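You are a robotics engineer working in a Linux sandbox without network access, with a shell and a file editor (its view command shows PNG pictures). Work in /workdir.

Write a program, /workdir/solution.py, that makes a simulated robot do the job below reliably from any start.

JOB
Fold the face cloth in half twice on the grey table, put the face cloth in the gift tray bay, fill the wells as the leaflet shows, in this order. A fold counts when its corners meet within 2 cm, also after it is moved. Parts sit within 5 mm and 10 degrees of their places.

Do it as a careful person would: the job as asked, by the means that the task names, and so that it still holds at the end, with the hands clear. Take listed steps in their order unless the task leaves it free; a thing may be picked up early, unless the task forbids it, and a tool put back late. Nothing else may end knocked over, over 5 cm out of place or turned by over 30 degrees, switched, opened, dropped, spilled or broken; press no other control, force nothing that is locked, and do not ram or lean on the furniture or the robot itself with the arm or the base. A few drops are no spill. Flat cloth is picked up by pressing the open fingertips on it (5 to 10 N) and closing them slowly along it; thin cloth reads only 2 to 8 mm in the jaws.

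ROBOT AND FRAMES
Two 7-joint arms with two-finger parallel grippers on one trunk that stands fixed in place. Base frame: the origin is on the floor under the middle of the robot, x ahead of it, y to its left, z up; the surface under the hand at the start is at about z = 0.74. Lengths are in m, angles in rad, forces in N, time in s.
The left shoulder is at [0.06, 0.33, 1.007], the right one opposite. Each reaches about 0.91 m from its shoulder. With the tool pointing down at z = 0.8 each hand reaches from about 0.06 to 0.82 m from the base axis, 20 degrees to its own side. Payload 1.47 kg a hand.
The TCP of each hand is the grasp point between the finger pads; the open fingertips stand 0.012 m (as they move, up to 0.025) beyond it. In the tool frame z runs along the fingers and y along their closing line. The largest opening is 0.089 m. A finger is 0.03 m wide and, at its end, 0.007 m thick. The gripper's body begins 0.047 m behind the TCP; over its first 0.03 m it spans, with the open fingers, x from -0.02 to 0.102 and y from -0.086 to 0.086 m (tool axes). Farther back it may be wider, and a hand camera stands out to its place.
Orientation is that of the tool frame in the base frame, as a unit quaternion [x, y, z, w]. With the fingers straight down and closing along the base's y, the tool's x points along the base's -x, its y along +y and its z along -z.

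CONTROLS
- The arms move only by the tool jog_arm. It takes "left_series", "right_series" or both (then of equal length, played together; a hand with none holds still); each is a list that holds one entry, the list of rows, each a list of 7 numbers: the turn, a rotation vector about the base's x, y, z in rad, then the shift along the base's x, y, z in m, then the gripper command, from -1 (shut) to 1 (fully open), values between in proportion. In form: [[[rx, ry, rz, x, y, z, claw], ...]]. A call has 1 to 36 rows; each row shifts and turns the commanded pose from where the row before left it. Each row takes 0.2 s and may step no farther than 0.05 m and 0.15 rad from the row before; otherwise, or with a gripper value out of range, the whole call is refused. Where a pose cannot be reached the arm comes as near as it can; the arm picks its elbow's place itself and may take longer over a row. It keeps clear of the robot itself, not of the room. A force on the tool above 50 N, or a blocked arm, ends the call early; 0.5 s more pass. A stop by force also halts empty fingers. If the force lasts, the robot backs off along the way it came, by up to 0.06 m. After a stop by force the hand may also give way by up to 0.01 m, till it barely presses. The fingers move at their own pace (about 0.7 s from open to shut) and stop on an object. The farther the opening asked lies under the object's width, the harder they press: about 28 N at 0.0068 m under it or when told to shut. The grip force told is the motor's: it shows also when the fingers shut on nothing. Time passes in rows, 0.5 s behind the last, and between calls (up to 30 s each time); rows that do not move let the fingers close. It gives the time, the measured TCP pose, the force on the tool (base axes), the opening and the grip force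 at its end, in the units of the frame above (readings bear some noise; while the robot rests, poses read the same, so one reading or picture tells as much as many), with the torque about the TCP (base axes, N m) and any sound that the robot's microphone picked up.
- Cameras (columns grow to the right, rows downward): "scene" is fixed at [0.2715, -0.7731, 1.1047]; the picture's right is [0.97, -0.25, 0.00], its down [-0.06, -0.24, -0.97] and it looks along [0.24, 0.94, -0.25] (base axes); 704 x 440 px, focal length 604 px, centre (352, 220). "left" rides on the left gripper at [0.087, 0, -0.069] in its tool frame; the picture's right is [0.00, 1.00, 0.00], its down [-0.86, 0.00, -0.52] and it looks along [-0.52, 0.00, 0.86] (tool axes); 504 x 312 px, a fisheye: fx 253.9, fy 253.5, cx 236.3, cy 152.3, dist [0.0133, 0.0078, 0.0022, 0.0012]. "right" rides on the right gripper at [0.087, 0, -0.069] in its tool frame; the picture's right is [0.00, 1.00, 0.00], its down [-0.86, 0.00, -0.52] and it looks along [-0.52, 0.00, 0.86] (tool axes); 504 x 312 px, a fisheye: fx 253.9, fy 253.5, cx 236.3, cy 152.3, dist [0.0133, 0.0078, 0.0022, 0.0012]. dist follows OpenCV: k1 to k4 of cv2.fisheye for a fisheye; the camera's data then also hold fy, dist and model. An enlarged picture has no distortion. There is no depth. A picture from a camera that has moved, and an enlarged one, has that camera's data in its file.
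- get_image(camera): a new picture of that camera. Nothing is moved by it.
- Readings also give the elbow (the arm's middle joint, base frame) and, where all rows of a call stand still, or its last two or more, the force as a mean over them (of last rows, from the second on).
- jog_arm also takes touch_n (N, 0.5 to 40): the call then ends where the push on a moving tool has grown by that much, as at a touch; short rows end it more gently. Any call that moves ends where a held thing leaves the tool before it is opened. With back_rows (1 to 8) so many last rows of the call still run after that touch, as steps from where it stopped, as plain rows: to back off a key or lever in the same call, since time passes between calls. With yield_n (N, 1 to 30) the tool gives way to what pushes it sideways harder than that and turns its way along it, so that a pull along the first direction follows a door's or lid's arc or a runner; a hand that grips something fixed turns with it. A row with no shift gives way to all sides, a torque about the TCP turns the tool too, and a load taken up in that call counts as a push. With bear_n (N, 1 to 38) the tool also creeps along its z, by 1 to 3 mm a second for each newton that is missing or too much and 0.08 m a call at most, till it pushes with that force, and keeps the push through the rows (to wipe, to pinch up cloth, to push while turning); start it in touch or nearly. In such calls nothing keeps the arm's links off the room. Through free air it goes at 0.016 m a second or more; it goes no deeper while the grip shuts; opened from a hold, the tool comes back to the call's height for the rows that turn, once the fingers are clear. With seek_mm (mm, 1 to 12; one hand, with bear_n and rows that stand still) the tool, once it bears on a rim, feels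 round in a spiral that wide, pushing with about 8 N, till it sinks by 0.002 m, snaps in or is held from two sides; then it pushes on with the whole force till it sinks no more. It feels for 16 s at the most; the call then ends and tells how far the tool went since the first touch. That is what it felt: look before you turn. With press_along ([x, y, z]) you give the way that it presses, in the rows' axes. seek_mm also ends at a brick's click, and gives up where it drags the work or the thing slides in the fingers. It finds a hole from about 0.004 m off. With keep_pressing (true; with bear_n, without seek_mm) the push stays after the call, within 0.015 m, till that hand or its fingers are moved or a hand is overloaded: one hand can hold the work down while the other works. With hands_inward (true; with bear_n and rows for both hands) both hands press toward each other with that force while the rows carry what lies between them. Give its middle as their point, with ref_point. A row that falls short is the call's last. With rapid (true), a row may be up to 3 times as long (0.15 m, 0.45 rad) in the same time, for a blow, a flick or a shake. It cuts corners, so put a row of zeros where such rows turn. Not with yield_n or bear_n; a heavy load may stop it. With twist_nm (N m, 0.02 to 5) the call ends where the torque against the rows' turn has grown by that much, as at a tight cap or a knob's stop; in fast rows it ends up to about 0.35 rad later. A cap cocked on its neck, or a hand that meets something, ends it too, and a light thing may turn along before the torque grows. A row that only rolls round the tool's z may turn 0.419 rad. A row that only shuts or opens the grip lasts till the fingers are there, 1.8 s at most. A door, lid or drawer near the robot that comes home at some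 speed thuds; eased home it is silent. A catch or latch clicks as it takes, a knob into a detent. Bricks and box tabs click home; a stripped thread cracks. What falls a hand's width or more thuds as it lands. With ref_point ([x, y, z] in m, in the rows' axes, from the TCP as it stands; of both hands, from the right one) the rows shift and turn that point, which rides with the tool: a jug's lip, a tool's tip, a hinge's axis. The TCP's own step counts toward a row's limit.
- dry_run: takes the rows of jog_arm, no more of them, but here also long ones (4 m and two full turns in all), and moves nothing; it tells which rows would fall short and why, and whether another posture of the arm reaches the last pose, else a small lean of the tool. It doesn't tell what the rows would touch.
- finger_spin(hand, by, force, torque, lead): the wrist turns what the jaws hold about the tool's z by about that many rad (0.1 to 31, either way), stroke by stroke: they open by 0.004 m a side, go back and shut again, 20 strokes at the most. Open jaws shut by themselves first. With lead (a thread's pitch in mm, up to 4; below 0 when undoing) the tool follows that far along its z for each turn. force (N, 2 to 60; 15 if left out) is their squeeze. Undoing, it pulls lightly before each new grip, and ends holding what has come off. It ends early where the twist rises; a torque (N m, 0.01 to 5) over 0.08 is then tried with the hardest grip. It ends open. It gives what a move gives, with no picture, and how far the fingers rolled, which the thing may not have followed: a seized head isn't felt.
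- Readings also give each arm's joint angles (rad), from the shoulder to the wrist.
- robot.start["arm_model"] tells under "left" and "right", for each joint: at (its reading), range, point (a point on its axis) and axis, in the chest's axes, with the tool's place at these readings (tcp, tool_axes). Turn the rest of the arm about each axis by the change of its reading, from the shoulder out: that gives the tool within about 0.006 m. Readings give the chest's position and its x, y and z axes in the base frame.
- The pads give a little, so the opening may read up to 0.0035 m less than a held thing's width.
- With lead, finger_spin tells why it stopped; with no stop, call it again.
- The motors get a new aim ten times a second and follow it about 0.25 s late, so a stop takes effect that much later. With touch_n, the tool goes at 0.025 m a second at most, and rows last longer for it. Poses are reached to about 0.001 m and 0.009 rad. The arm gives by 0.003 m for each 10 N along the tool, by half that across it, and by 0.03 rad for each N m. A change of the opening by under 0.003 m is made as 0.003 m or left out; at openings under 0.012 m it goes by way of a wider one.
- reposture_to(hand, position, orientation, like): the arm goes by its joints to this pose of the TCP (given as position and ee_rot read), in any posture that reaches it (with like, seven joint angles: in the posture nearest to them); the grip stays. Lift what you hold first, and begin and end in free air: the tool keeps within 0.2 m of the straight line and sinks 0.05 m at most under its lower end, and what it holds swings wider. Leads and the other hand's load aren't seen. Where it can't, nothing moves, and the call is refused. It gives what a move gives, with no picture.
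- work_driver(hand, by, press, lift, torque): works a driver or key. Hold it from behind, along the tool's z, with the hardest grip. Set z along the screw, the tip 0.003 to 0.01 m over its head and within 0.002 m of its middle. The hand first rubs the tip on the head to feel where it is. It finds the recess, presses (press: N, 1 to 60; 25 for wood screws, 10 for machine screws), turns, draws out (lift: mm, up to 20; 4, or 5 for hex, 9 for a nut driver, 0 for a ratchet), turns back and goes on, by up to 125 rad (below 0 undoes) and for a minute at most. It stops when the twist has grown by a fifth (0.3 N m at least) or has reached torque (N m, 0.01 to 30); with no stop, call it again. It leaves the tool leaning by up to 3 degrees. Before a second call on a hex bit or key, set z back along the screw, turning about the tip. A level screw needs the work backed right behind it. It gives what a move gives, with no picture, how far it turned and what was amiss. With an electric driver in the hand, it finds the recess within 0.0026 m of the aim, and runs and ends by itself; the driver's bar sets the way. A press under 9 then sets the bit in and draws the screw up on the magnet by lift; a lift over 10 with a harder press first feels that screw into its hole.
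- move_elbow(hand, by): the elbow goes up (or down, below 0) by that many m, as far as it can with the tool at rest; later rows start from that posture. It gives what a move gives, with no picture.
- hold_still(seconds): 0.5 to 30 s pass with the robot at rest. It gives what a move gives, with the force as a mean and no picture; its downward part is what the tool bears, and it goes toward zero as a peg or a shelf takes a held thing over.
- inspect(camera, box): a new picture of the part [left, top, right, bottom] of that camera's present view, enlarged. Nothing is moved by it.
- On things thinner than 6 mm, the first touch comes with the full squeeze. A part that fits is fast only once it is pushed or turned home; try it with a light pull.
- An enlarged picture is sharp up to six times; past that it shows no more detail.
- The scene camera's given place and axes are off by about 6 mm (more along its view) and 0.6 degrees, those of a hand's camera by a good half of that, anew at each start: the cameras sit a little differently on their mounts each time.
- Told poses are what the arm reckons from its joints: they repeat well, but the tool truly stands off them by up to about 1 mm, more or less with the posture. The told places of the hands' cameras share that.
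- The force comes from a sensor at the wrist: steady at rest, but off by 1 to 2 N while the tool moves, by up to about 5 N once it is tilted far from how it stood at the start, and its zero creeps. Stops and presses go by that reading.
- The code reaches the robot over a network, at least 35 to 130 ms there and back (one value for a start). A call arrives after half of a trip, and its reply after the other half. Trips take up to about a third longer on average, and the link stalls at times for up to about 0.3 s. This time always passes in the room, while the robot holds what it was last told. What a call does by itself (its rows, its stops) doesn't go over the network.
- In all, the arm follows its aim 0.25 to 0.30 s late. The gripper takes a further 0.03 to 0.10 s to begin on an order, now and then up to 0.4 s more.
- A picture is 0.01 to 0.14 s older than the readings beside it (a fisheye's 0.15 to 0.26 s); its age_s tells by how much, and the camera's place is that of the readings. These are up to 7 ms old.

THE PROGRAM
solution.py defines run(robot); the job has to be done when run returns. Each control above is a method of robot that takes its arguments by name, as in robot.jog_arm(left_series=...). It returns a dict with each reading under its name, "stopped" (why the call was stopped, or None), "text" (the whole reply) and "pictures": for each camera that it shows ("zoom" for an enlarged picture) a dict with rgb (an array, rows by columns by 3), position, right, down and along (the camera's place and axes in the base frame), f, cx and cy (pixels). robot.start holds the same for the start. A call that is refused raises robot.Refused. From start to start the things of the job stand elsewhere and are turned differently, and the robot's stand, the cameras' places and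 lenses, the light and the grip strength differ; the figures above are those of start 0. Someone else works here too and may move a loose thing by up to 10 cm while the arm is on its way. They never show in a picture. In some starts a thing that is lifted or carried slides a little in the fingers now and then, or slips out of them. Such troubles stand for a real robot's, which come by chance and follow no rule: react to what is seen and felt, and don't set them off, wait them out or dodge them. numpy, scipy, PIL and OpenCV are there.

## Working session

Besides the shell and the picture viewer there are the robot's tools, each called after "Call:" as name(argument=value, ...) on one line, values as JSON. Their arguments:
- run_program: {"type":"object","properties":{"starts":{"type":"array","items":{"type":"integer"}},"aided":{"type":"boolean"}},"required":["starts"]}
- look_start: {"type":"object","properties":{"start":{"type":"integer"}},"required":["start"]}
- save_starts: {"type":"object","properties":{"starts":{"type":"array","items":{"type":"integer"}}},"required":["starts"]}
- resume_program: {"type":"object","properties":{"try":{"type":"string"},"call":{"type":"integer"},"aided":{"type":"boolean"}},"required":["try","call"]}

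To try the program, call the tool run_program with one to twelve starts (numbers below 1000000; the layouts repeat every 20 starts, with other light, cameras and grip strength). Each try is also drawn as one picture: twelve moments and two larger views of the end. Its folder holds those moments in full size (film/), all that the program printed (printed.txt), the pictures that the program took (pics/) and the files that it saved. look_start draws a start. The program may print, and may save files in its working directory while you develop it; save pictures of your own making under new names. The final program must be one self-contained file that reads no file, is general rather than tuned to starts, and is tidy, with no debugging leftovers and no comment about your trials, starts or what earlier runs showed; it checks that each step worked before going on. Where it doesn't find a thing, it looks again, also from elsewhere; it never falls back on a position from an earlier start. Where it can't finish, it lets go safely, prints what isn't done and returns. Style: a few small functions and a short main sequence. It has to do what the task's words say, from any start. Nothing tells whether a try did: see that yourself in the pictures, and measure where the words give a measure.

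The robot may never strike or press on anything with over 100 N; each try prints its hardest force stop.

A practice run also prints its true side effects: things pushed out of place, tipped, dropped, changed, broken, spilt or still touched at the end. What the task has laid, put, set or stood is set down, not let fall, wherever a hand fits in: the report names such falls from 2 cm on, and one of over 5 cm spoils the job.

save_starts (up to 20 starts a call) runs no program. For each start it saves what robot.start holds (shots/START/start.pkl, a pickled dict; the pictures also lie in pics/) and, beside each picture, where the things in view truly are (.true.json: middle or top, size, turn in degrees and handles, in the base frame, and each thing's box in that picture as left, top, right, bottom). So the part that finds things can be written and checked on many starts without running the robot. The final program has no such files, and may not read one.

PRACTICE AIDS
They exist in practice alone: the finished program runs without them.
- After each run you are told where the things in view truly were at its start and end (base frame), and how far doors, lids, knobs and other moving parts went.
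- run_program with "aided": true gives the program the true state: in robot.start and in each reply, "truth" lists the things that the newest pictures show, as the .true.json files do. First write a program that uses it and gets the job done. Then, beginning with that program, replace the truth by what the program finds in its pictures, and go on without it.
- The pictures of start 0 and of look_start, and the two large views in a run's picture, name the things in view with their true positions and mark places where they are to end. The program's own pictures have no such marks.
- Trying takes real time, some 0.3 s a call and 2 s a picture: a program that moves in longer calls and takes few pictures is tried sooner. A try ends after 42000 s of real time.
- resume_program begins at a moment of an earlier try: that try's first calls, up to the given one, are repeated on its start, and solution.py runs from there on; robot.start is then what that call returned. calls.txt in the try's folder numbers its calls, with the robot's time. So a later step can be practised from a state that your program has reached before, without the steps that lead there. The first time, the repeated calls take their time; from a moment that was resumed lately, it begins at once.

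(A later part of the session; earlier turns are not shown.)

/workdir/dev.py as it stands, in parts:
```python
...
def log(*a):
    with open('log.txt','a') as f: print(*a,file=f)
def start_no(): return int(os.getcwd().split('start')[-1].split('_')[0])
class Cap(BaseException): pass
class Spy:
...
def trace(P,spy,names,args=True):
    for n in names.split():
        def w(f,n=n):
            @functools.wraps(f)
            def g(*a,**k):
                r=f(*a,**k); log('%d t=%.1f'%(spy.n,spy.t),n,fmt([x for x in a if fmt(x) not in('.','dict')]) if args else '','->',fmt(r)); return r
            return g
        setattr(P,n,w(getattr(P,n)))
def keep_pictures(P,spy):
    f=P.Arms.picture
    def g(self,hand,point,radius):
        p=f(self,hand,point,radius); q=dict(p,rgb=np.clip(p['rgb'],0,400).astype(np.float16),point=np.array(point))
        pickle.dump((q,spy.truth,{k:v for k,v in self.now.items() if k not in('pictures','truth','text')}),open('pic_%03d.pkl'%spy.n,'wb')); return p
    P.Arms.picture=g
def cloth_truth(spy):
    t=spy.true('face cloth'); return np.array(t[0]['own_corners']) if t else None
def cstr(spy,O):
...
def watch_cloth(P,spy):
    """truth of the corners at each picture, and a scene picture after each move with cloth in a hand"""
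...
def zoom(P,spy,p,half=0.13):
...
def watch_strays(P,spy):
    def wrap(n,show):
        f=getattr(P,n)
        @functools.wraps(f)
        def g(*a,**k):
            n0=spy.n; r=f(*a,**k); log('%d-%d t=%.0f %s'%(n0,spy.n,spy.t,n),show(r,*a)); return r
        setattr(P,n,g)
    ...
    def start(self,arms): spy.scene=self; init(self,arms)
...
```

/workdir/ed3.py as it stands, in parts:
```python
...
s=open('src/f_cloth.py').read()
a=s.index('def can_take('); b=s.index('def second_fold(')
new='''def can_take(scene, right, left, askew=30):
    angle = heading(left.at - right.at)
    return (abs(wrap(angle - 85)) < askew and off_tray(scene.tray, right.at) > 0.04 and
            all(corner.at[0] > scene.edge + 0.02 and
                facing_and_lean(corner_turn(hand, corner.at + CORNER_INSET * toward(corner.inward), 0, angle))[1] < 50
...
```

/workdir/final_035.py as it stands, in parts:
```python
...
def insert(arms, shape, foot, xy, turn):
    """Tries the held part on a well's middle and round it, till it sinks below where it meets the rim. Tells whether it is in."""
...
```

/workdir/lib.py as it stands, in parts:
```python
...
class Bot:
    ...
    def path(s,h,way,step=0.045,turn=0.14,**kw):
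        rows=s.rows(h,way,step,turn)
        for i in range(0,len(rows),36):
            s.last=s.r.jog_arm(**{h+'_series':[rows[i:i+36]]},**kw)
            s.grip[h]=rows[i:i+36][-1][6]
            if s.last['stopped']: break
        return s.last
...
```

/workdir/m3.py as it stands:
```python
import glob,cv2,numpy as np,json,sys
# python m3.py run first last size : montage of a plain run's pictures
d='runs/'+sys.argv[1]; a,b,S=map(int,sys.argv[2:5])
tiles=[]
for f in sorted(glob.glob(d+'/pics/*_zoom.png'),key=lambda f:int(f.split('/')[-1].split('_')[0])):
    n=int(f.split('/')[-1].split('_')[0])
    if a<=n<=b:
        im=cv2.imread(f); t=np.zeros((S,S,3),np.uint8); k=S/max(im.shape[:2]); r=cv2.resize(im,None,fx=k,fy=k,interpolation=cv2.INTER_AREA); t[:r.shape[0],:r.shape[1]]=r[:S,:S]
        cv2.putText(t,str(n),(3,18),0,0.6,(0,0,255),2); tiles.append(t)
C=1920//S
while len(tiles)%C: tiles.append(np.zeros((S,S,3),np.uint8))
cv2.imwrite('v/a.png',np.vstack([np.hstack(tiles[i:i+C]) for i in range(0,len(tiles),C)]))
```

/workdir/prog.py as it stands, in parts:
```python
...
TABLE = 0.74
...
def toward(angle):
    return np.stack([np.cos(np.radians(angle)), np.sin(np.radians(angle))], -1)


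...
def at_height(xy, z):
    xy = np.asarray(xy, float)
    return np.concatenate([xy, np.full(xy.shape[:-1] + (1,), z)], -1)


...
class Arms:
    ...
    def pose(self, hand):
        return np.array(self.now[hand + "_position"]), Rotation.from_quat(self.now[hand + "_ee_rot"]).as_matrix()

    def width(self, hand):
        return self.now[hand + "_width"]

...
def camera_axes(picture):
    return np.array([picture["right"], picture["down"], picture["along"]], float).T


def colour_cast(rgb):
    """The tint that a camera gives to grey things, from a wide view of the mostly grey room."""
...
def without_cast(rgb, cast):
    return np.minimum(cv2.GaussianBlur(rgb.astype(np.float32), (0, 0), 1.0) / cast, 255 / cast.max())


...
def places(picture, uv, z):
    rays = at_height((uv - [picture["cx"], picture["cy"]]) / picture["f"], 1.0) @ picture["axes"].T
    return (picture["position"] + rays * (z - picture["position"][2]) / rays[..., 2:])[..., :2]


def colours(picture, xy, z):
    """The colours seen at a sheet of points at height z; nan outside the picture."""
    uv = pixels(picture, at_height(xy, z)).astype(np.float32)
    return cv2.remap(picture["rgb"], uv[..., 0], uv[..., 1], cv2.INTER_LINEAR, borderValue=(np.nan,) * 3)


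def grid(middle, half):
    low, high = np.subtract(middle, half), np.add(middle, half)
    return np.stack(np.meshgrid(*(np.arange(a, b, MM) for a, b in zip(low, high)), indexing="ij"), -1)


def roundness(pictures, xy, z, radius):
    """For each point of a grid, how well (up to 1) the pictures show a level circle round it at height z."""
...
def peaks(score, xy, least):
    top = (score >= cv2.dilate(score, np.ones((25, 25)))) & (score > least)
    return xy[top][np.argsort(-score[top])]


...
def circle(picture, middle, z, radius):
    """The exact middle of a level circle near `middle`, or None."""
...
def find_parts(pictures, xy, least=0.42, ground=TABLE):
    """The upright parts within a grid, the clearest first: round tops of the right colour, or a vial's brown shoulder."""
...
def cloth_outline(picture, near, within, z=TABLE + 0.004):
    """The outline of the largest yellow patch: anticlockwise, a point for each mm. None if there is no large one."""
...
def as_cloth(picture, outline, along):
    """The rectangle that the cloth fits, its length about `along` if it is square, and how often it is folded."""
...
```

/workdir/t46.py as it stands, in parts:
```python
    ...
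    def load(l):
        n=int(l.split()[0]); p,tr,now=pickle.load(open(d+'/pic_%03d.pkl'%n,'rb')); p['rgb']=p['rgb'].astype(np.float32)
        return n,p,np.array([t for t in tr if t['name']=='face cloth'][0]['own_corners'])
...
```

View /workdir/v/a.png

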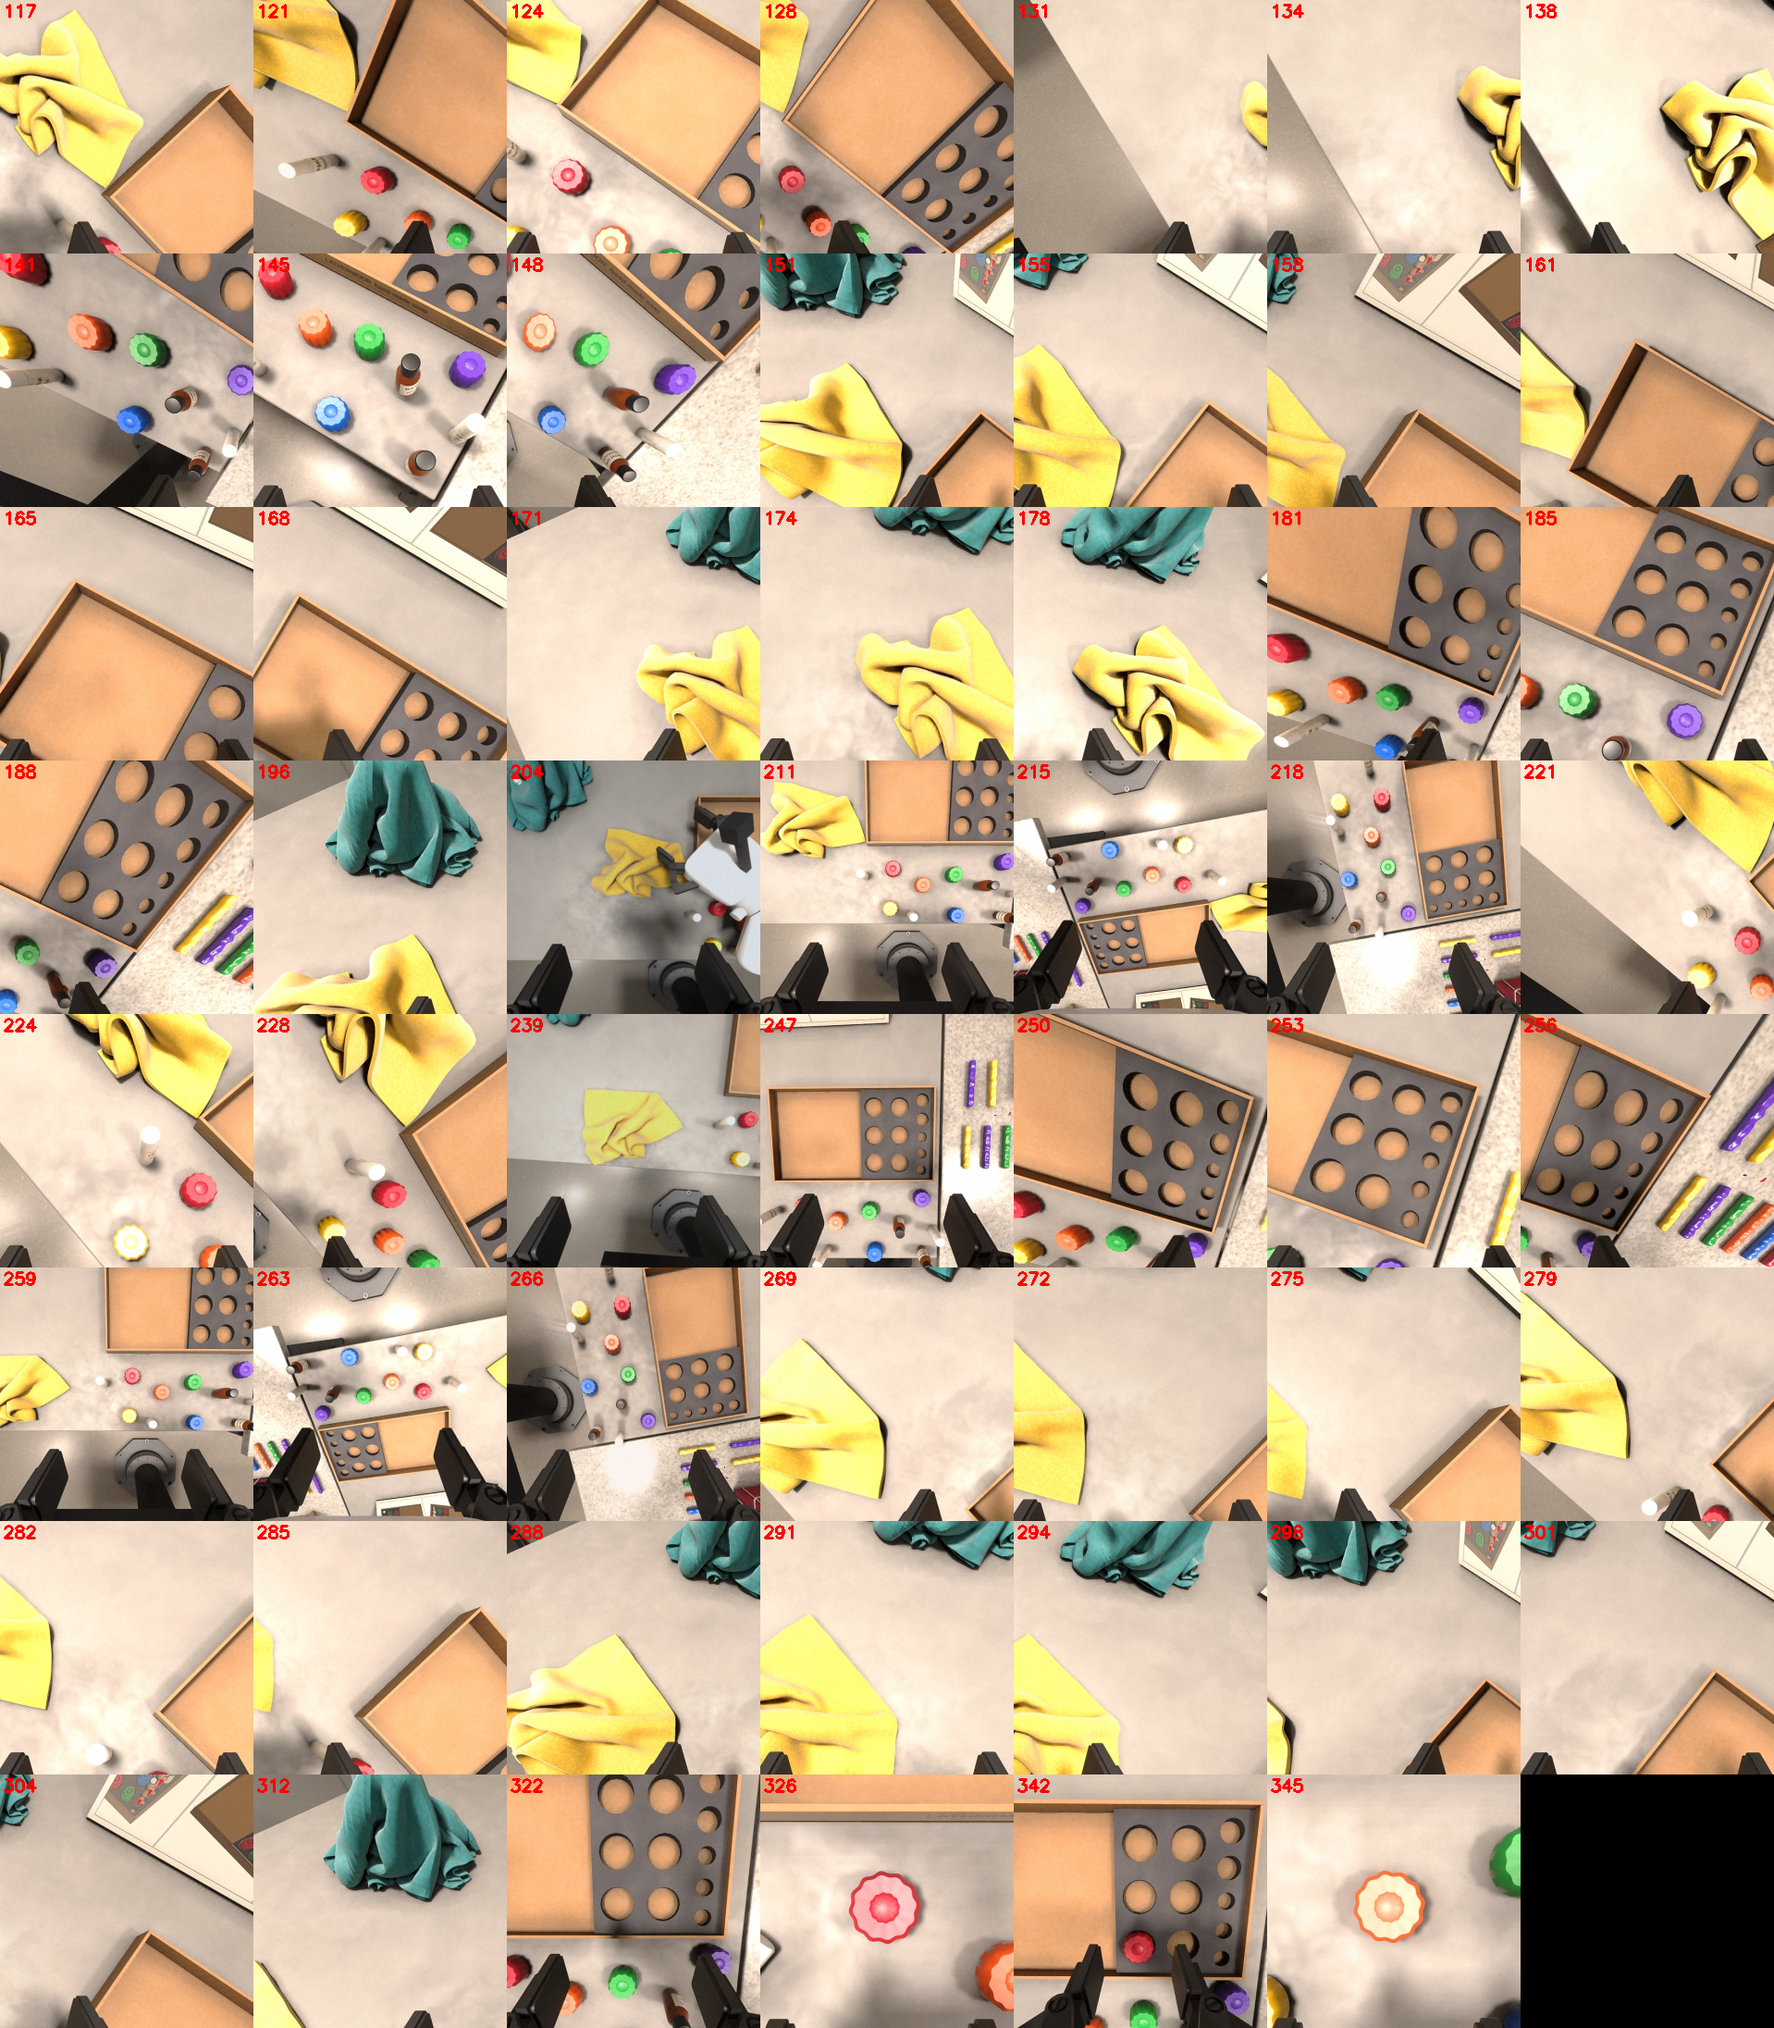

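```bash
cd /workdir
cat > solution.py <<'E'
import sys; sys.path.insert(0,'/workdir')
def run(robot):
    print(robot.start['text'])
E
cp final_035.py keep_solution.py; cat judge.py; cat runs/033_start54/solution.py
```

```text
import numpy as np
W=[(.06,-.122),(0,-.122),(-.06,-.122),(.06,-.177),(0,-.177),(-.06,-.177)]; V=[(.034,-.2262),(.074,-.2262)]; B=[(-.076,-.2262),(-.04,-.2262),(-.004,-.2262)]
def judge(s,bay,mid,corners,parts):
    c=np.array(corners).reshape(4,2); p=np.array(parts).reshape(11,2)-bay
    sp=np.linalg.norm(c[:,None]-c[None],axis=2).max()
    e=[np.linalg.norm(p[i]-np.array(W[i])*1000) for i in range(6)]+[np.linalg.norm(p[6:8]-np.array(v)*1000,axis=1).min() for v in V]+[np.linalg.norm(p[8:]-np.array(v)*1000,axis=1).min() for v in B]
    print(s,'corners %.1f mm'%sp,'cloth off bay middle %.0f'%np.linalg.norm(np.subtract(mid,bay)),'worst part %.1f mm'%max(e),'OK' if sp<20 and max(e)<5 else 'FAIL')
import sys; sys.path.insert(0,'/workdir')
import functools, traceback
import prog as P, dev
from dev import *
from prog import *
def run(robot):
    spy=Spy(robot); s=start_no(); spy.cap=520 if s%20==14 else 330
    keep_pictures(P,spy); watch_cloth(P,spy); watch_strays(P,spy)
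    lc=P.look_at_cloth
    def look(scene,near,along):
        c=lc(scene,near,along); log('%d t=%.0f cloth folds %d rag %d L%d W%d a%d |'%(spy.n,spy.t,c.folds,c.ragged,c.length*1000,c.width*1000,c.along),cstr(spy,spy.O),'edge %.1f'%((scene.edge-spy.O[0])*1000))
        if c.middle[1]<spy.O[1]-.15: raise Cap()
        return c
    P.look_at_cloth=look
    trace(P,spy,'shake_out drag take_corners hang first_fold lay_flat second_fold smooth take_open_side make_room',args=False)
    try: P.run(spy)
    except Cap: log('CAP')
    except Exception: log(traceback.format_exc())
```

Call:
resume_program(try="036_start226", call=40, aided=true)

```text
start 226: the program ran to its end; ended at 57 s after 0 calls; force stops 0; side effects: gt balm0 is still touched; picture: runs/037_start226/film.png
truly, at the start (base frame, m): face cloth middle [0.66, 0.334, 0.76], its own corners [[0.676, 0.407, 0.743], [0.604, 0.344, 0.743], [0.636, 0.192, 0.743], [0.762, 0.394, 0.744]], 36% lying open; grey table top [0.809, 0.311, 0.74], turned -90.0 degrees; gift tray bay top [0.726, 0.09, 0.744], turned -90.0 degrees; yellow guest soap middle [0.476, 0.134, 0.752], turned 97.0 degrees; orange guest soap middle [0.54, 0.046, 0.752], turned -81.0 degrees; red guest soap middle [0.571, 0.127, 0.752], turned -24.0 degrees; purple guest soap middle [0.586, -0.137, 0.752], turned -163.0 degrees; blue guest soap middle [0.459, -0.031, 0.752], turned 6.0 degrees; green guest soap middle [0.557, -0.02, 0.752], turned -103.0 degrees; bath oil vial middle [0.53, -0.085, 0.774], turned 2.0 degrees; bath oil vial middle [0.457, -0.142, 0.774], turned 156.0 degrees; lip balm stick middle [0.555, 0.197, 0.772], turned 36.0 degrees; lip balm stick middle [0.511, -0.165, 0.772], turned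 -50.0 degrees; lip balm stick middle [0.462, 0.083, 0.772], turned -50.0 degrees; yellow soap strip middle [0.699, -0.236, 0.747], turned -1.0 degrees; purple soap strip middle [0.699, -0.28, 0.747], turned 0.0 degrees
truly, at the end (base frame, m): face cloth middle [0.66, 0.334, 0.76], its own corners [[0.676, 0.407, 0.743], [0.604, 0.344, 0.743], [0.636, 0.192, 0.743], [0.762, 0.394, 0.744]], 36% lying open; grey table top [0.809, 0.311, 0.74], turned -90.0 degrees; gift tray bay top [0.726, 0.09, 0.744], turned -90.0 degrees; yellow guest soap middle [0.476, 0.134, 0.752], turned 97.0 degrees; orange guest soap middle [0.54, 0.046, 0.752], turned -81.0 degrees; red guest soap middle [0.571, 0.127, 0.752], turned -24.0 degrees; purple guest soap middle [0.586, -0.137, 0.752], turned -163.0 degrees; blue guest soap middle [0.459, -0.031, 0.752], turned 6.0 degrees; green guest soap middle [0.557, -0.02, 0.752], turned -103.0 degrees; bath oil vial middle [0.53, -0.085, 0.774], turned 2.0 degrees; bath oil vial middle [0.457, -0.142, 0.774], turned 156.0 degrees; lip balm stick middle [0.555, 0.197, 0.772], turned 36.0 degrees; lip balm stick middle [0.511, -0.165, 0.772], turned -50.0 degrees; lip balm stick middle [0.462, 0.083, 0.772], turned -50.0 degrees; gift tray middle [0.726, 0.013, 0.752], turned -90.0 degrees
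time: 57.1
left_position: [0.361, 0.4592, 1.0498]
left_ee_rot: [0.993, 0.084, 0.088, -0.006]
left_ft_force: [-0.2, 0.3, -0.1]
left_ft_torque: [-0.06, -0.04, -0.01]
left_width: 0.0887
left_gripper_force: 0.1
left_joint angles: [-0.14, -0.689, -0.223, 2.429, -0.119, 1.215, -0.124]
left_elbow: [-0.0869, 0.3211, 1.2661]
right_position: [0.5537, 0.1877, 0.8294]
right_ee_rot: [0.996, 0.001, 0.089, -0.002]
right_ft_force: [-0.2, 0.1, 1.1]
right_ft_torque: [0.01, 0.01, 0.01]
right_width: 0.032
right_gripper_force: 0.8
right_joint angles: [1.047, 0.965, -0.358, 1.07, 0.188, 1.023, 0.764]
right_elbow: [0.2109, -0.1059, 1.1328]
right joints allow a turn about the tool's z of: [2.443, -4.189]
chest position: [0.0001, -0.0001, 1.0071]
chest axes: [[1.0, 0.0, 0.0], [0.0, 1.0, 0.0], [0.0, 0.0, 1.0]]
stopped in row 1 (right hand): the force on the tool changed by as much as was asked; the commanded pose now lies on the row's line, as far along as the tool got
```

```bash
cd /workdir; cp keep_solution.py solution.py; cat > plain.py <<'E'
import json,cv2,numpy as np,glob, prog as P
def pic(run,n,hand='right'):
    d='runs/'+run+'/pics/'
    j=json.load(open(d+'%03d_zoom.json'%n)); rgb=cv2.imread(d+'%03d_zoom.png'%n)[...,::-1]
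    cast=P.colour_cast(cv2.imread(d+'000_%s.png'%hand)[...,::-1])
    j['position']=np.array(j['position']); j['axes']=P.camera_axes(j); j['hand']=hand; j['body']=j['axes']
    j['rgb']=P.without_cast(rgb,cast); return j
def numbers(run): return sorted(int(f.split('/')[-1].split('_')[0]) for f in glob.glob('runs/'+run+'/pics/*_zoom.json'))
E
cat > t50.py <<'E'
from plain import *
np.set_printoptions(suppress=True,precision=4)
p=pic('036_start226',45); print(p['position'],p['axes'].T,p['rgb'].shape)
at=np.array([.555,.197]); xy=P.grid(at,.045)
print(P.find_parts([p],xy,.3))
for q in P.find_parts([p],xy,.3): print(P.circle(p,q.at,P.TABLE+.064,.009))
r=P.roundness([p],xy,P.TABLE+.064,.009); print(P.peaks(r,xy,.1),r.max())
cv2.imwrite('v/a.png',cv2.resize(np.nan_to_num(P.colours(p,P.grid(at,.03),P.TABLE+.064))[::-1,::-1,::-1].astype(np.uint8),None,fx=8,fy=8))
E
python t50.py
```

```text
[0.5564 0.1951 1.0039] [[ 0.0879 -0.9961 -0.0026]
 [-0.9832 -0.0871  0.1603]
 [-0.1599 -0.0116 -0.9871]] (504, 504, 3)
[Part(kind='balm', at=array([0.557, 0.19 ]), lobe=None)]
None
[[0.557 0.19 ]
 [0.568 0.152]
 [0.52  0.152]
 [0.536 0.177]
 [0.547 0.159]] 0.41527699468383816
```

View /workdir/v/a.png

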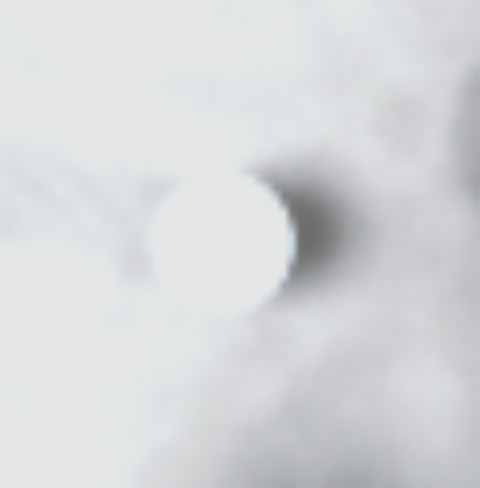

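View /workdir/runs/036_start226/pics/045_zoom.png

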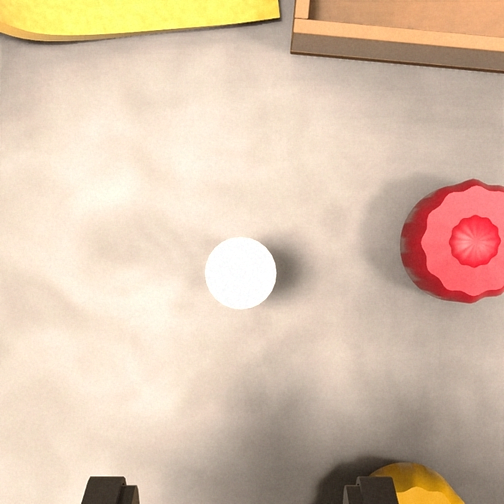

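```bash
cd /workdir; cat > t51.py <<'E'
import glob,pickle,sys,numpy as np
np.set_printoptions(suppress=True,linewidth=220)
for d in sorted(sum([glob.glob('runs/%s_start*'%r) for r in sys.argv[1:]],[])):
    fs=sorted(glob.glob(d+'/pic_*.pkl'),key=lambda f:int(f.split('_')[-1][:-4])); out=[]; order=None; last=None
    for f in fs:
        p,tr,now=pickle.load(open(f,'rb'))
        t=[t for t in tr or [] if t['name']=='face cloth']
        if not t: continue
        c=np.array(t[0]['own_corners'])*1000
        if np.ptp(c[:,:2],axis=0).max()>45: continue
        if order is None: order=np.argsort(c[:,2])
        c=c[order]; e=tuple(np.rint(c[1:,:2]-c[0,:2]).astype(int).ravel())
        if last is None or np.abs(np.subtract(e,last)).max()>1: out.append('t%d y%d %s'%(now['time'],c[0,1],' '.join('%d,%d'%e[i:i+2] for i in(4,2,0)))); last=e
    print(d[5:],' | '.join(out))
E
python t51.py 029 026
```

```text
026_start161 t120 y457 -3,8 2,14 -4,7 | t133 y647 -8,-4 -15,2 -8,-4 | t161 y47 0,5 4,14 -1,9
026_start163 t156 y611 -4,7 1,13 -9,6 | t169 y649 -9,-4 -15,1 -9,-8 | t199 y194 0,0 1,11 -6,6
026_start165 t119 y569 -1,5 2,13 -3,6 | t132 y646 -5,0 -13,3 -5,-2 | t160 y144 0,5 2,16 -1,9
026_start166 t135 y563 -1,-1 1,9 -4,3 | t147 y648 -1,-3 -11,0 -5,-4 | t176 y151 1,-9 1,4 -2,4
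026_start167 t122 y512 -4,1 0,7 -5,5 | t135 y647 -3,-4 -9,0 -7,-4 | t164 y109 4,-13 5,-2 -1,6
026_start168 t140 y462 -5,4 3,11 -3,6 | t153 y645 -6,-5 -13,3 -7,-3 | t183 y46 0,1 3,13 0,9
026_start169 t148 y507 -5,5 3,15 -1,6 | t161 y644 -7,-4 -17,3 -7,-1 | t191 y92 -2,5 5,17 4,6
026_start170 t183 y459 -5,2 2,11 -4,6 | t196 y645 -4,-4 -13,3 -7,-3 | t224 y52 -2,-3 3,9 0,6
026_start172 t140 y460 -3,5 3,11 -3,4 | t152 y644 -6,-4 -13,2 -5,-3 | t180 y45 -1,2 2,13 -1,9
026_start174 
026_start176 t125 y554 -7,8 -2,15 -5,5 | t138 y648 -9,-5 -16,-1 -6,-3 | t169 y142 -2,4 0,15 -1,8
026_start194 t1403 y408 5,5 -9,18 -1,0 | t1416 y598 -5,5 -18,-9 0,-2 | t1444 y-29 7,-1 -9,19 3,0
029_start114 t383 y394 5,5 -2,18 -6,2 | t395 y599 -5,4 -19,-2 -3,-6 | t423 y-8 6,1 -2,18 -5,3
029_start120 t159 y561 -5,12 1,17 -3,7 | t172 y648 -14,-6 -19,1 -8,-3 | t201 y133 -6,17 0,23 -1,11
029_start122 t150 y504 -6,10 0,14 -4,8 | t164 y648 -11,-6 -15,0 -9,-3 | t196 y92 -1,4 1,14 -1,10
029_start124 t159 y401 1,10 2,20 -1,5 | t172 y604 -10,1 -20,1 -5,-2 | t203 y0 13,-6 11,8 5,1
029_start131 t146 y462 -4,6 1,13 -7,7 | t161 y648 -7,-4 -14,1 -8,-7 | t189 y50 0,-3 3,8 -4,7
029_start133 t140 y502 -5,1 -2,11 -4,4 | t153 y648 -1,-6 -12,-2 -5,-4 | t182 y99 -4,-6 -2,8 0,4
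029_start134 t421 y402 2,6 -3,15 -9,3 | t434 y600 -6,3 -15,-4 -3,-10 | t463 y-7 3,4 -4,17 -9,6
029_start135 t124 y496 -5,8 -1,18 -1,3 | t136 y647 -9,-4 -19,-1 -4,-1 | t166 y86 -1,7 2,17 2,5
029_start137 t142 y510 -4,10 2,16 -5,6 | t155 y645 -11,-3 -17,2 -7,-4 | t185 y104 15,-8 16,4 6,1
029_start138 t144 y557 -6,14 6,21 -2,5 | t157 y644 -16,-5 -21,8 -5,-2
029_start154 t624 y379 -1,4 -6,13 -4,4 | t637 y601 -5,-1 -16,-7 -5,-4 | t665 y3 -1,-4 -10,8 -5,5
029_start168 t140 y462 0,3 2,11 -7,4 | t152 y645 -4,0 -12,3 -5,-6 | t189 y57 8,-12 8,0 1,4
```

```bash
cd /workdir; cat > t52.py <<'E'
from plain import *
import sys
# the folded square's pictures in plain runs
def squares(run):
    out=[]
    for n in numbers(run):
        j=json.load(open('runs/%s/pics/%03d_zoom.json'%(run,n)))
        if not(1.13<j['position'][2]<1.19 and j['position'][1]>-.1): continue
        p=pic(run,n,'left'); spot=P.places(p,np.array([[252.,252.]]),P.TABLE)[0]
        o=P.cloth_outline(p,spot,.27,P.TABLE+.01)
        if o is None: continue
        try: c=P.as_cloth(p,o,90)
        except Exception: continue
        if c.folds: out.append((n,p,c))
    return out
if __name__=='__main__':
    D={224:14,225:-4,227:2,228:-8,229:11,230:10,231:14,232:9,233:12,234:12,254:3,211:1,212:-4,213:4,215:7,216:-2,217:-1,218:6,219:-1,220:7,221:-1,222:3,223:-8}
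    for s in sorted(D,key=D.get):
        run=glob.glob('runs/03[56]_start%d'%s)[0][5:]
        print(s,'L%d'%(s%20),'D',D[s],' | '.join('%d f%d%s %.0fx%.0f a%.0f @%.0f,%.0f'%(n,c.folds,'r'*int(c.ragged),c.length*1e3,c.width*1e3,c.along,*c.middle*1e3) for n,p,c in squares(run)),flush=True)
E
python t52.py
```

```text
228 L8 D -8 102 f1 281x139 a92 @478,332 | 113 f2 148x144 a92 @478,395 | 123 f2 142x147 a89 @424,587 | 142 f2 151x147 a93 @685,1
223 L3 D -8 103 f1 279x137 a92 @475,483 | 114 f2r 146x141 a91 @476,547 | 120 f2 146x141 a91 @475,546 | 129 f2 140x146 a88 @424,579 | 144 f2 148x143 a93 @675,142
225 L5 D -4 90 f1 277x135 a92 @521,444 | 101 f2r 144x139 a92 @519,504 | 107 f2 143x141 a91 @519,505 | 117 f2 139x143 a89 @467,582 | 132 f2 148x143 a93 @727,100
212 L12 D -4 106 f1 285x139 a93 @425,336 | 117 f2 149x146 a92 @425,401 | 127 f2 144x149 a90 @380,576 | 142 f2 151x148 a92 @633,-10 | 232 f2 148x140 a91 @624,-2 | 386 f2 148x140 a91 @625,-2
216 L16 D -2 90 f1 286x140 a95 @375,443 | 101 f2 149x143 a93 @372,509 | 110 f2 142x149 a89 @322,586 | 126 f2 152x145 a94 @577,99 | 361 f2 149x148 a93 @574,87 | 367 f2 149x152 a92 @583,94
217 L17 D -1 228 f1 287x141 a93 @426,384 | 238 f2 151x144 a92 @425,451 | 247 f2 143x151 a88 @376,579 | 261 f2 157x148 a91 @627,41
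219 L19 D -1 119 f1 282x137 a94 @426,439 | 130 f2 146x140 a93 @423,505 | 139 f2 139x146 a89 @371,578 | 154 f2 151x143 a91 @627,95 | 184 f2 148x135 a90 @628,93 | 191 f2 146x151 a88 @628,101
221 L1 D -1 90 f1 281x138 a92 @527,332 | 101 f2 145x141 a91 @528,395 | 111 f2 139x145 a90 @474,575 | 130 f2 149x143 a95 @728,-8 | 204 f2 152x137 a92 @728,-4
211 L11 D 1 102 f1 283x138 a93 @434,332 | 113 f2 148x144 a91 @435,403 | 122 f2 142x148 a89 @377,576 | 138 f2 153x147 a91 @626,-8
227 L7 D 2 90 f1 283x137 a97 @430,381 | 101 f2 147x139 a95 @423,443 | 110 f2 139x147 a89 @373,576 | 126 f2 150x142 a93 @628,45 | 291 f2 153x137 a92 @630,46
254 L14 D 3 164 f1 281x138 a90 @417,282 | 174 f2 147x143 a89 @420,348 | 183 f2 141x147 a89 @369,532 | 198 f2 153x147 a92 @623,-52 | 313 f2 152x142 a90 @628,-55
222 L2 D 3 101 f1 284x138 a94 @478,385 | 112 f2 147x142 a92 @475,452 | 122 f2 141x146 a89 @424,581 | 137 f2 151x143 a91 @675,44
213 L13 D 4 102 f1 279x136 a93 @417,393 | 113 f2 147x142 a92 @416,460 | 122 f2 140x146 a88 @367,582 | 138 f2 152x144 a91 @615,52
218 L18 D 6 101 f1 281x137 a94 @425,444 | 112 f2 146x141 a93 @423,512 | 122 f2 139x146 a88 @373,585 | 137 f2 151x142 a89 @626,102 | 341 f2 151x142 a88 @628,98 | 348 f2 151x154 a86 @632,104
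215 L15 D 7 91 f1 284x139 a95 @426,389 | 102 f2 148x141 a94 @422,453 | 111 f2 140x148 a88 @372,580 | 128 f2 153x143 a90 @623,46
220 L0 D 7 114 f1 291x141 a96 @429,436 | 125 f2 150x144 a93 @426,505 | 134 f2 144x150 a89 @377,582 | 150 f2 156x146 a92 @631,96 | 318 f2 154x137 a90 @627,92 | 325 f2 151x155 a90 @635,103
232 L12 D 9 102 f1 283x137 a94 @427,340 | 113 f2 147x144 a92 @425,408 | 123 f2 143x147 a89 @373,580 | 138 f2 153x145 a91 @629,-3 | 268 f2 149x143 a90 @623,-2
230 L10 D 10 118 f1 284x137 a95 @377,343 | 129 f2 148x142 a95 @373,413 | 138 f2 140x148 a89 @323,582 | 153 f2 152x144 a90 @574,-2
229 L9 D 11 114 f1 282x138 a95 @430,389 | 125 f2 148x142 a94 @426,456 | 135 f2 142x148 a88 @375,582 | 150 f2 151x142 a90 @626,45 | 200 f2 154x144 a89 @625,39
233 L13 D 12 139 f1 288x142 a94 @430,389 | 150 f2 151x144 a92 @428,458 | 159 f2 144x150 a89 @374,579 | 174 f2 157x147 a91 @628,46
234 L14 D 12 299 f1 281x138 a90 @415,275 | 309 f2 149x145 a90 @418,346 | 317 f2 142x151 a89 @374,537 | 332 f2 154x146 a93 @629,-53 | 558 f2 148x143 a91 @629,-52
224 L4 D 14 106 f1 284x138 a93 @377,285 | 117 f2 150x140 a91 @375,356 | 127 f2 139x150 a89 @325,535 | 142 f2 153x142 a91 @575,-57
231 L11 D 14 102 f1 285x139 a96 @426,331 | 113 f2 148x140 a94 @420,395 | 122 f2 140x149 a89 @371,578 | 137 f2 154x143 a92 @626,-7
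```

```bash
cd /workdir; cat runs/030_start120/solution.py; for d in runs/030_start*; do echo $d; grep -E "mv|stage|ST|cloth folds 2" $d/log.txt | tail -12 | cut -c1-170; done 2>/dev/null | head -80
```

```text
import sys; sys.path.insert(0,'/workdir')
import functools, traceback
import prog as P, dev
from dev import *
from prog import *
def run(robot):
    spy=Spy(robot); s=start_no(); spy.cap=300
    keep_pictures(P,spy); watch_cloth(P,spy); watch_strays(P,spy)
    lc=P.look_at_cloth
    def look(scene,near,along):
        c=lc(scene,near,along); log('%d t=%.0f cloth folds %d rag %d L%d W%d a%d |'%(spy.n,spy.t,c.folds,c.ragged,c.length*1000,c.width*1000,c.along),cstr(spy,spy.O),'edge %.1f'%((scene.edge-spy.O[0])*1000))
        if c.middle[1]<spy.O[1]-.15: raise Cap()
        return c
    P.look_at_cloth=look
    trace(P,spy,'second_fold smooth take_open_side',args=False)
    def stage(arms,name):
        tcp,turn=arms.pose('left'); zoom(P,spy,tcp+[0,0,.0],.14); c=cloth_truth(spy); tip=tcp+turn[:,2]*.0245
        log('  ST',name,spy.n,'w%.1f'%(arms.width('left')*1000),'tip',np.rint((tip-[*spy.O,.74])*1000).astype(int),'|',' '.join('%d,%d,%d'%tuple(np.rint((q-tip)*1000)) for q in c) if c is not None else 'none')
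    def lay_in_bay(scene):
        arms, here = scene.arms, scene.arms.pose("left")[0][:2]
        def over_bay(along, height, roll):
            xy = on_tray(scene.tray, np.add(BAY_MIDDLE, (0, along)))
            return within_reach("left", lower_finger_at(xy, height, tool(scene.tray[2], 0, roll)), at_height(xy, TABLE + height))
        stage(arms,'clamp')
        way = [lower_finger_at(here + [ahead, 0], height, tool(90, 0, roll)) for ahead, height, roll in ((0.025, 0.04, 50), (0.055, 0.095, 35), (0.1, 0.15, 20))]
        arms.move({'left':way},step=.03); stage(arms,'lift')
        arms.move({'left':[over_bay(*station) for station in ((0.22, 0.15, 20), (-0.055, 0.145, 25), (-0.055, 0.145, 25))]},step=.03); stage(arms,'hang')
        stations = ((-0.055, 0.115, 28), (-0.03, 0.095, 37), (0.005, 0.065, 46), (0.031, 0.04, 50), (0.036, 0.028, 50))
        arms.move({"left": [over_bay(*station) for station in stations] + [Via()]}, step=0.025); stage(arms,'laid')
        tcp, turn = arms.pose("left")
        free = tcp + 0.013 * turn[:, 1]
        arms.move({"left": [Via(free, None, 0.036), Via()]}, step=0.02); stage(arms,'open')
        if s%2:
            out=free+at_height(.035*toward(scene.tray[2]+90),-.003)
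            arms.move({"left": [Via(out), Via(out - 0.02 * turn[:, 2] + 0.06 * UP)]}, step=0.02)
        else: arms.move({"left": [Via(free - 0.05 * turn[:, 2]), Via(free - 0.06 * turn[:, 2] + 0.06 * UP)]}, step=0.02)
    P.lay_in_bay=lay_in_bay
    try: P.run(spy)
    except Cap: log('CAP')
    except Exception: log(traceback.format_exc())
runs/030_start120
102 t=157 cloth folds 2 rag 0 L150 W145 a91 | at -217,254: 0,-7,3 -2,2,23 5,8,20 -2,-1,11 SPREAD 15/23 open 0.27 top 37 edge -374.8
110 t=170 cloth folds 2 rag 0 L150 W144 a-180 | at -399,334: 9,0,0 -1,-1,19 -8,5,13 1,-2,6 SPREAD 17/21 open 0.27 top 33 edge -374.8
  ST clamp 118 w10.8 tip [-377  271    6] | -19,61,-6 -28,60,15 -35,65,10 -27,59,2
  ST lift 120 w10.0 tip [-295  272  148] | -31,54,6 -4,63,29 -16,68,31 -27,56,17
  ST hang 122 w10.0 tip [ -84 -280  148] | 54,32,4 60,8,29 67,18,30 56,29,16
  ST laid 124 w10.0 tip [ -83 -188   32] | 58,25,-13 57,26,14 66,35,9 58,30,0
  ST open 126 w36.0 tip [ -83 -197   42] | 58,34,-26 57,35,2 63,45,-2 57,39,-12
130 t=201 cloth folds 2 rag 0 L155 W145 a90 | at -20,-155: 0,-8,7 -1,-2,27 3,8,23 -1,1,15 SPREAD 16/22 open 0.26 top 37 edge -374.8
runs/030_start122
92 t=146 cloth folds 2 rag 0 L148 W141 a93 | at -227,256: 3,-7,4 -2,-1,23 4,7,19 -6,0,10 SPREAD 14/20 open 0.27 top 37 edge -374.1
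100 t=160 cloth folds 2 rag 0 L148 W140 a-181 | at -398,383: 7,3,1 0,-1,18 -8,4,13 -1,-5,4 SPREAD 15/19 open 0.27 top 33 edge -374.1
  ST clamp 108 w10.8 tip [-376  319    6] | -22,65,-4 -27,60,18 -36,66,12 -29,57,4
  ST lift 110 w9.5 tip [-295  320  148] | -25,60,10 1,62,31 -7,67,37 -25,56,19
  ST hang 112 w9.5 tip [ -83 -281  148] | 59,32,5 60,4,30 68,11,34 55,29,15
  ST laid 114 w9.5 tip [ -83 -188   32] | 64,24,-7 60,21,24 68,32,18 59,30,4
  ST open 116 w35.6 tip [ -84 -196   42] | 62,34,-23 58,35,5 63,46,-1 56,41,-13
120 t=191 cloth folds 2 rag 0 L153 W142 a90 | at -18,-154: 2,-7,9 -2,-2,26 2,9,21 -3,2,14 SPREAD 16/20 open 0.26 top 39 edge -374.1
runs/030_start124
REPOSTURE 2 right
REPOSTURE 23 right
98 t=155 cloth folds 2 rag 0 L147 W141 a92 | at -218,254: 2,-8,4 -2,3,24 2,9,19 -1,-2,12 SPREAD 17/23 open 0.27 top 37 edge -375.3
106 t=168 cloth folds 2 rag 0 L148 W140 a-180 | at -400,442: 10,2,1 -3,-1,17 -9,2,11 2,-1,6 SPREAD 19/21 open 0.27 top 32 edge -375.3
  ST clamp 114 w10.6 tip [-377  377    6] | -21,64,-5 -32,58,17 -39,62,12 -28,60,4
  ST lift 116 w9.5 tip [-297  378  148] | -28,59,8 -4,62,32 -15,66,33 -22,60,19
  ST hang 118 w9.5 tip [ -84 -279  147] | 58,35,4 60,14,30 66,25,31 59,29,16
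  ST laid 120 w9.5 tip [ -83 -186   32] | 62,26,-9 57,31,17 65,38,13 60,31,3
  ST open 122 w35.7 tip [ -84 -195   43] | 61,36,-24 57,41,2 61,50,-3 58,42,-12
126 t=200 cloth folds 2 rag 0 L153 W143 a92 | at -20,-149: 2,-9,8 -1,0,27 1,10,22 0,0,15 SPREAD 19/23 open 0.27 top 37 edge -375.3
runs/030_start131
92 t=146 cloth folds 2 rag 0 L146 W140 a93 | at -225,255: 3,-5,4 -3,-1,23 4,7,19 -3,0,11 SPREAD 12/20 open 0.27 top 37 edge -373.9
100 t=160 cloth folds 2 rag 0 L146 W139 a-180 | at -400,434: 6,2,0 0,-3,18 -7,3,13 -1,-4,5 SPREAD 13/19 open 0.28 top 32 edge -373.9
  ST clamp 108 w12.2 tip [-376  371    5] | -25,63,-4 -29,57,19 -37,64,12 -31,58,5
  ST lift 110 w10.9 tip [-295  370  149] | -28,60,13 0,61,35 -9,67,38 -27,57,23
  ST hang 112 w10.9 tip [ -83 -281  148] | 53,40,6 59,11,31 67,19,34 52,37,17
  ST laid 114 w10.9 tip [ -84 -186   32] | 56,36,-10 57,27,20 64,39,15 53,40,-1
  ST open 116 w35.5 tip [ -84 -195   42] | 55,46,-23 56,37,5 61,50,2 51,50,-13
120 t=190 cloth folds 2 rag 0 L149 W143 a93 | at -23,-146: 0,-2,7 -2,-6,27 2,6,23 -1,4,15 SPREAD 12/20 open 0.26 top 39 edge -373.9
runs/030_start135
82 t=123 cloth folds 2 rag 0 L148 W142 a92 | at -221,252: 2,-9,4 -4,3,24 3,7,20 0,-2,12 SPREAD 16/24 open 0.27 top 37 edge -374.6
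90 t=136 cloth folds 2 rag 0 L149 W142 a-181 | at -398,382: 9,2,1 -4,-3,18 -8,3,13 1,0,7 SPREAD 17/21 open 0.26 top 32 edge -374.6
  ST clamp 98 w10.7 tip [-377  322    5] | -18,61,-5 -30,56,16 -35,62,12 -26,59,5
  ST lift 100 w9.7 tip [-296  321  148] | -27,56,8 -5,58,33 -12,64,34 -22,58,18
  ST hang 102 w9.7 tip [ -81 -281  149] | 54,33,5 56,11,30 62,19,31 55,29,17
  ST laid 104 w9.7 tip [ -82 -187   32] | 58,24,-9 54,28,17 62,35,13 58,30,4
  ST open 106 w35.7 tip [ -82 -196   42] | 58,33,-21 54,37,5 58,46,-1 55,39,-9
110 t=168 cloth folds 2 rag 0 L154 W144 a91 | at -21,-152: 1,-9,8 -2,0,27 1,8,22 0,0,16 SPREAD 17/22 open 0.26 top 38 edge -374.6
runs/030_start137
92 t=149 cloth folds 2 rag 0 L149 W141 a93 | at -224,255: 3,-7,4 -3,-1,24 3,7,21 -3,0,12 SPREAD 14/22 open 0.27 top 37 edge -373.3
100 t=162 cloth folds 2 rag 0 L149 W140 a-181 | at -400,383: 8,3,0 1,-3,19 -7,3,14 0,-3,7 SPREAD 15/21 open 0.26 top 32 edge -373.3
  ST clamp 108 w11.3 tip [-375  319    5] | -23,63,-5 -29,57,18 -38,63,13 -31,58,6
  ST lift 110 w9.9 tip [-295  319  149] | -26,59,11 1,61,34 -11,65,37 -23,58,23
  ST hang 112 w9.9 tip [ -82 -282  147] | 56,35,7 58,11,31 66,20,35 55,31,19
  ST laid 114 w9.9 tip [ -83 -188   32] | 58,31,-10 58,26,19 65,38,14 57,35,1
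  ST open 116 w36.0 tip [ -83 -197   43] | 57,41,-23 55,37,4 61,49,1 55,45,-11
120 t=192 cloth folds 2 rag 0 L152 W144 a91 | at -22,-149: 2,-5,8 -2,-4,28 2,7,24 0,1,16 SPREAD 12/20 open 0.27 top 39 edge -373.3
runs/030_start138
92 t=154 cloth folds 2 rag 0 L151 W145 a94 | at -224,257: -1,-11,3 -5,4,20 7,11,16 0,-5,8 SPREAD 23/26 open 0.28 top 35 edge -373.9
100 t=167 cloth folds 2 rag 0 L150 W145 a-181 | at -398,332: 11,-2,0 -5,-5,15 -11,7,10 5,-1,4 SPREAD 23/25 open 0.28 top 32 edge -373.9
  ST clamp 108 w9.9 tip [-376  270    6] | -17,57,-7 -32,53,12 -40,65,7 -24,58,-2
  ST lift 110 w9.6 tip [-295  271  148] | -34,46,2 -15,55,30 -26,65,29 -34,49,11
  ST hang 112 w9.6 tip [ -82 -281  146] | 50,32,2 54,16,31 64,27,30 51,33,10
  ST laid 114 w9.6 tip [ -81 -187   32] | 51,25,-14 51,30,16 61,40,8 53,30,-7
  ST open 116 w35.5 tip [ -82 -196   43] | 51,33,-25 50,38,4 58,49,-5 51,39,-18
120 t=199 cloth folds 2 rag 0 L154 W147 a91 | at -23,-152: -2,-9,7 -4,2,24 5,11,19 1,-2,11 SPREAD 21/24 open 0.27 top 38 edge -373.9
runs/030_start161
82 t=125 cloth folds 2 rag 0 L146 W141 a94 | at -224,246: 2,-5,3 -4,-1,25 3,6,22 -2,0,13 SPREAD 11/23 open 0.27 top 38 edge -374.1
90 t=138 cloth folds 2 rag 0 L147 W140 a-181 | at -401,434: 7,1,-1 1,-4,19 -7,3,14 -1,-2,7 SPREAD 14/21 open 0.28 top 32 edge -374.1
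  ST clamp 98 w10.8 tip [-375  370    6] | -25,63,-5 -28,56,21 -37,64,15 -32,60,7
  ST lift 100 w10.1 tip [-294  370  148] | -34,53,11 1,58,33 -12,66,34 -27,57,22
  ST hang 102 w10.1 tip [ -85 -278  148] | 54,35,15 52,8,40 60,20,42 55,31,27
  ST laid 104 w10.1 tip [ -84 -186   32] | 58,32,-9 56,25,18 65,36,16 59,35,5
  ST open 106 w36.0 tip [ -84 -194   43] | 57,41,-21 56,34,5 61,46,4 56,44,-8
REPOSTURE 108 left
113 t=175 cloth folds 2 rag 0 L150 W143 a92 | at -22,-148: 1,-4,7 -2,-6,27 2,7,24 0,4,17 SPREAD 13/20 open 0.26 top 40 edge -374.1
runs/030_start163
REPOSTURE 1 left
REPOSTURE 4 right
98 t=156 cloth folds 2 rag 0 L148 W142 a91 | at -225,256: 2,-6,3 -1,-1,23 2,7,18 -2,-2,8 SPREAD 13/20 open 0.27 top 36 edge -374.8
106 t=169 cloth folds 2 rag 0 L148 W140 a-181 | at -397,285: 6,1,0 -1,-2,18 -8,2,12 2,-2,4 SPREAD 14/19 open 0.26 top 33 edge -374.8
```

```bash
cd /workdir; cp -r src src_036; cat > solution.py <<'E'
import sys; sys.path.insert(0,'/workdir')
import functools, traceback
import prog as P, dev
from dev import *
from prog import *
def run(robot):
    spy=Spy(robot); s=start_no(); spy.cap=620 if s%20==14 else 400
    keep_pictures(P,spy); watch_cloth(P,spy); watch_strays(P,spy)
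    lc=P.look_at_cloth; seen=[0]
    def stage(arms,name):
        tcp,turn=arms.pose('left'); zoom(P,spy,tcp,.14); c=cloth_truth(spy)
        if c is None: spy.get_image(camera='left'); c=cloth_truth(spy)
        tip=tcp+turn[:,2]*.0245
        log('  ST',name,spy.n,'w%.1f'%(arms.width('left')*1000),'tip','%d,%d,%d'%tuple(np.rint((tip-[*spy.O,.74])*1000)),'|',' '.join('%d,%d,%d'%tuple(np.rint((q-[*spy.O,.74])*1000)) for q in c) if c is not None else 'none')
    def look(scene,near,along):
        c=lc(scene,near,along); log('%d t=%.0f cloth folds %d rag %d L%d W%d a%d |'%(spy.n,spy.t,c.folds,c.ragged,c.length*1000,c.width*1000,c.along),cstr(spy,spy.O),'edge %.1f'%((scene.edge-spy.O[0])*1000))
        if c.folds==2 and not c.ragged and abs(wrap(c.along-90))<30:
            corner=at_height(c.middle+c.length/2*toward(c.along)+(c.width/2-.02)*toward(c.along-90),TABLE+.015)
            for aside in (-42,0,42):
                scene.arms.look('left',corner,c.along-90,.25,.06,25,8,aside); log('  CU',spy.n,aside)
        if c.middle[1]<spy.O[1]-.15: raise Cap()
        return c
    P.look_at_cloth=look
    trace(P,spy,'shake_out drag take_corners hang first_fold lay_flat second_fold smooth take_open_side make_room',args=False)
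    mv=P.Arms.move; where=[None]
    def move(self,ways,*a,**k):
        r=mv(self,ways,*a,**k)
        if where[0] and self.asked['left']==0: stage(self,where[0])
        return r
    P.Arms.move=move
    for n in ('second_fold','take_open_side','lay_in_bay'):
        def w(f,n=n):
            def g(*a):
                where[0]=n; r=f(*a); where[0]=None; return r
            return g
        setattr(P,n,w(getattr(P,n)))
    try: P.run(spy)
    except Cap: log('CAP')
    except Exception: log(traceback.format_exc())
E
```

```text
(no output)
```

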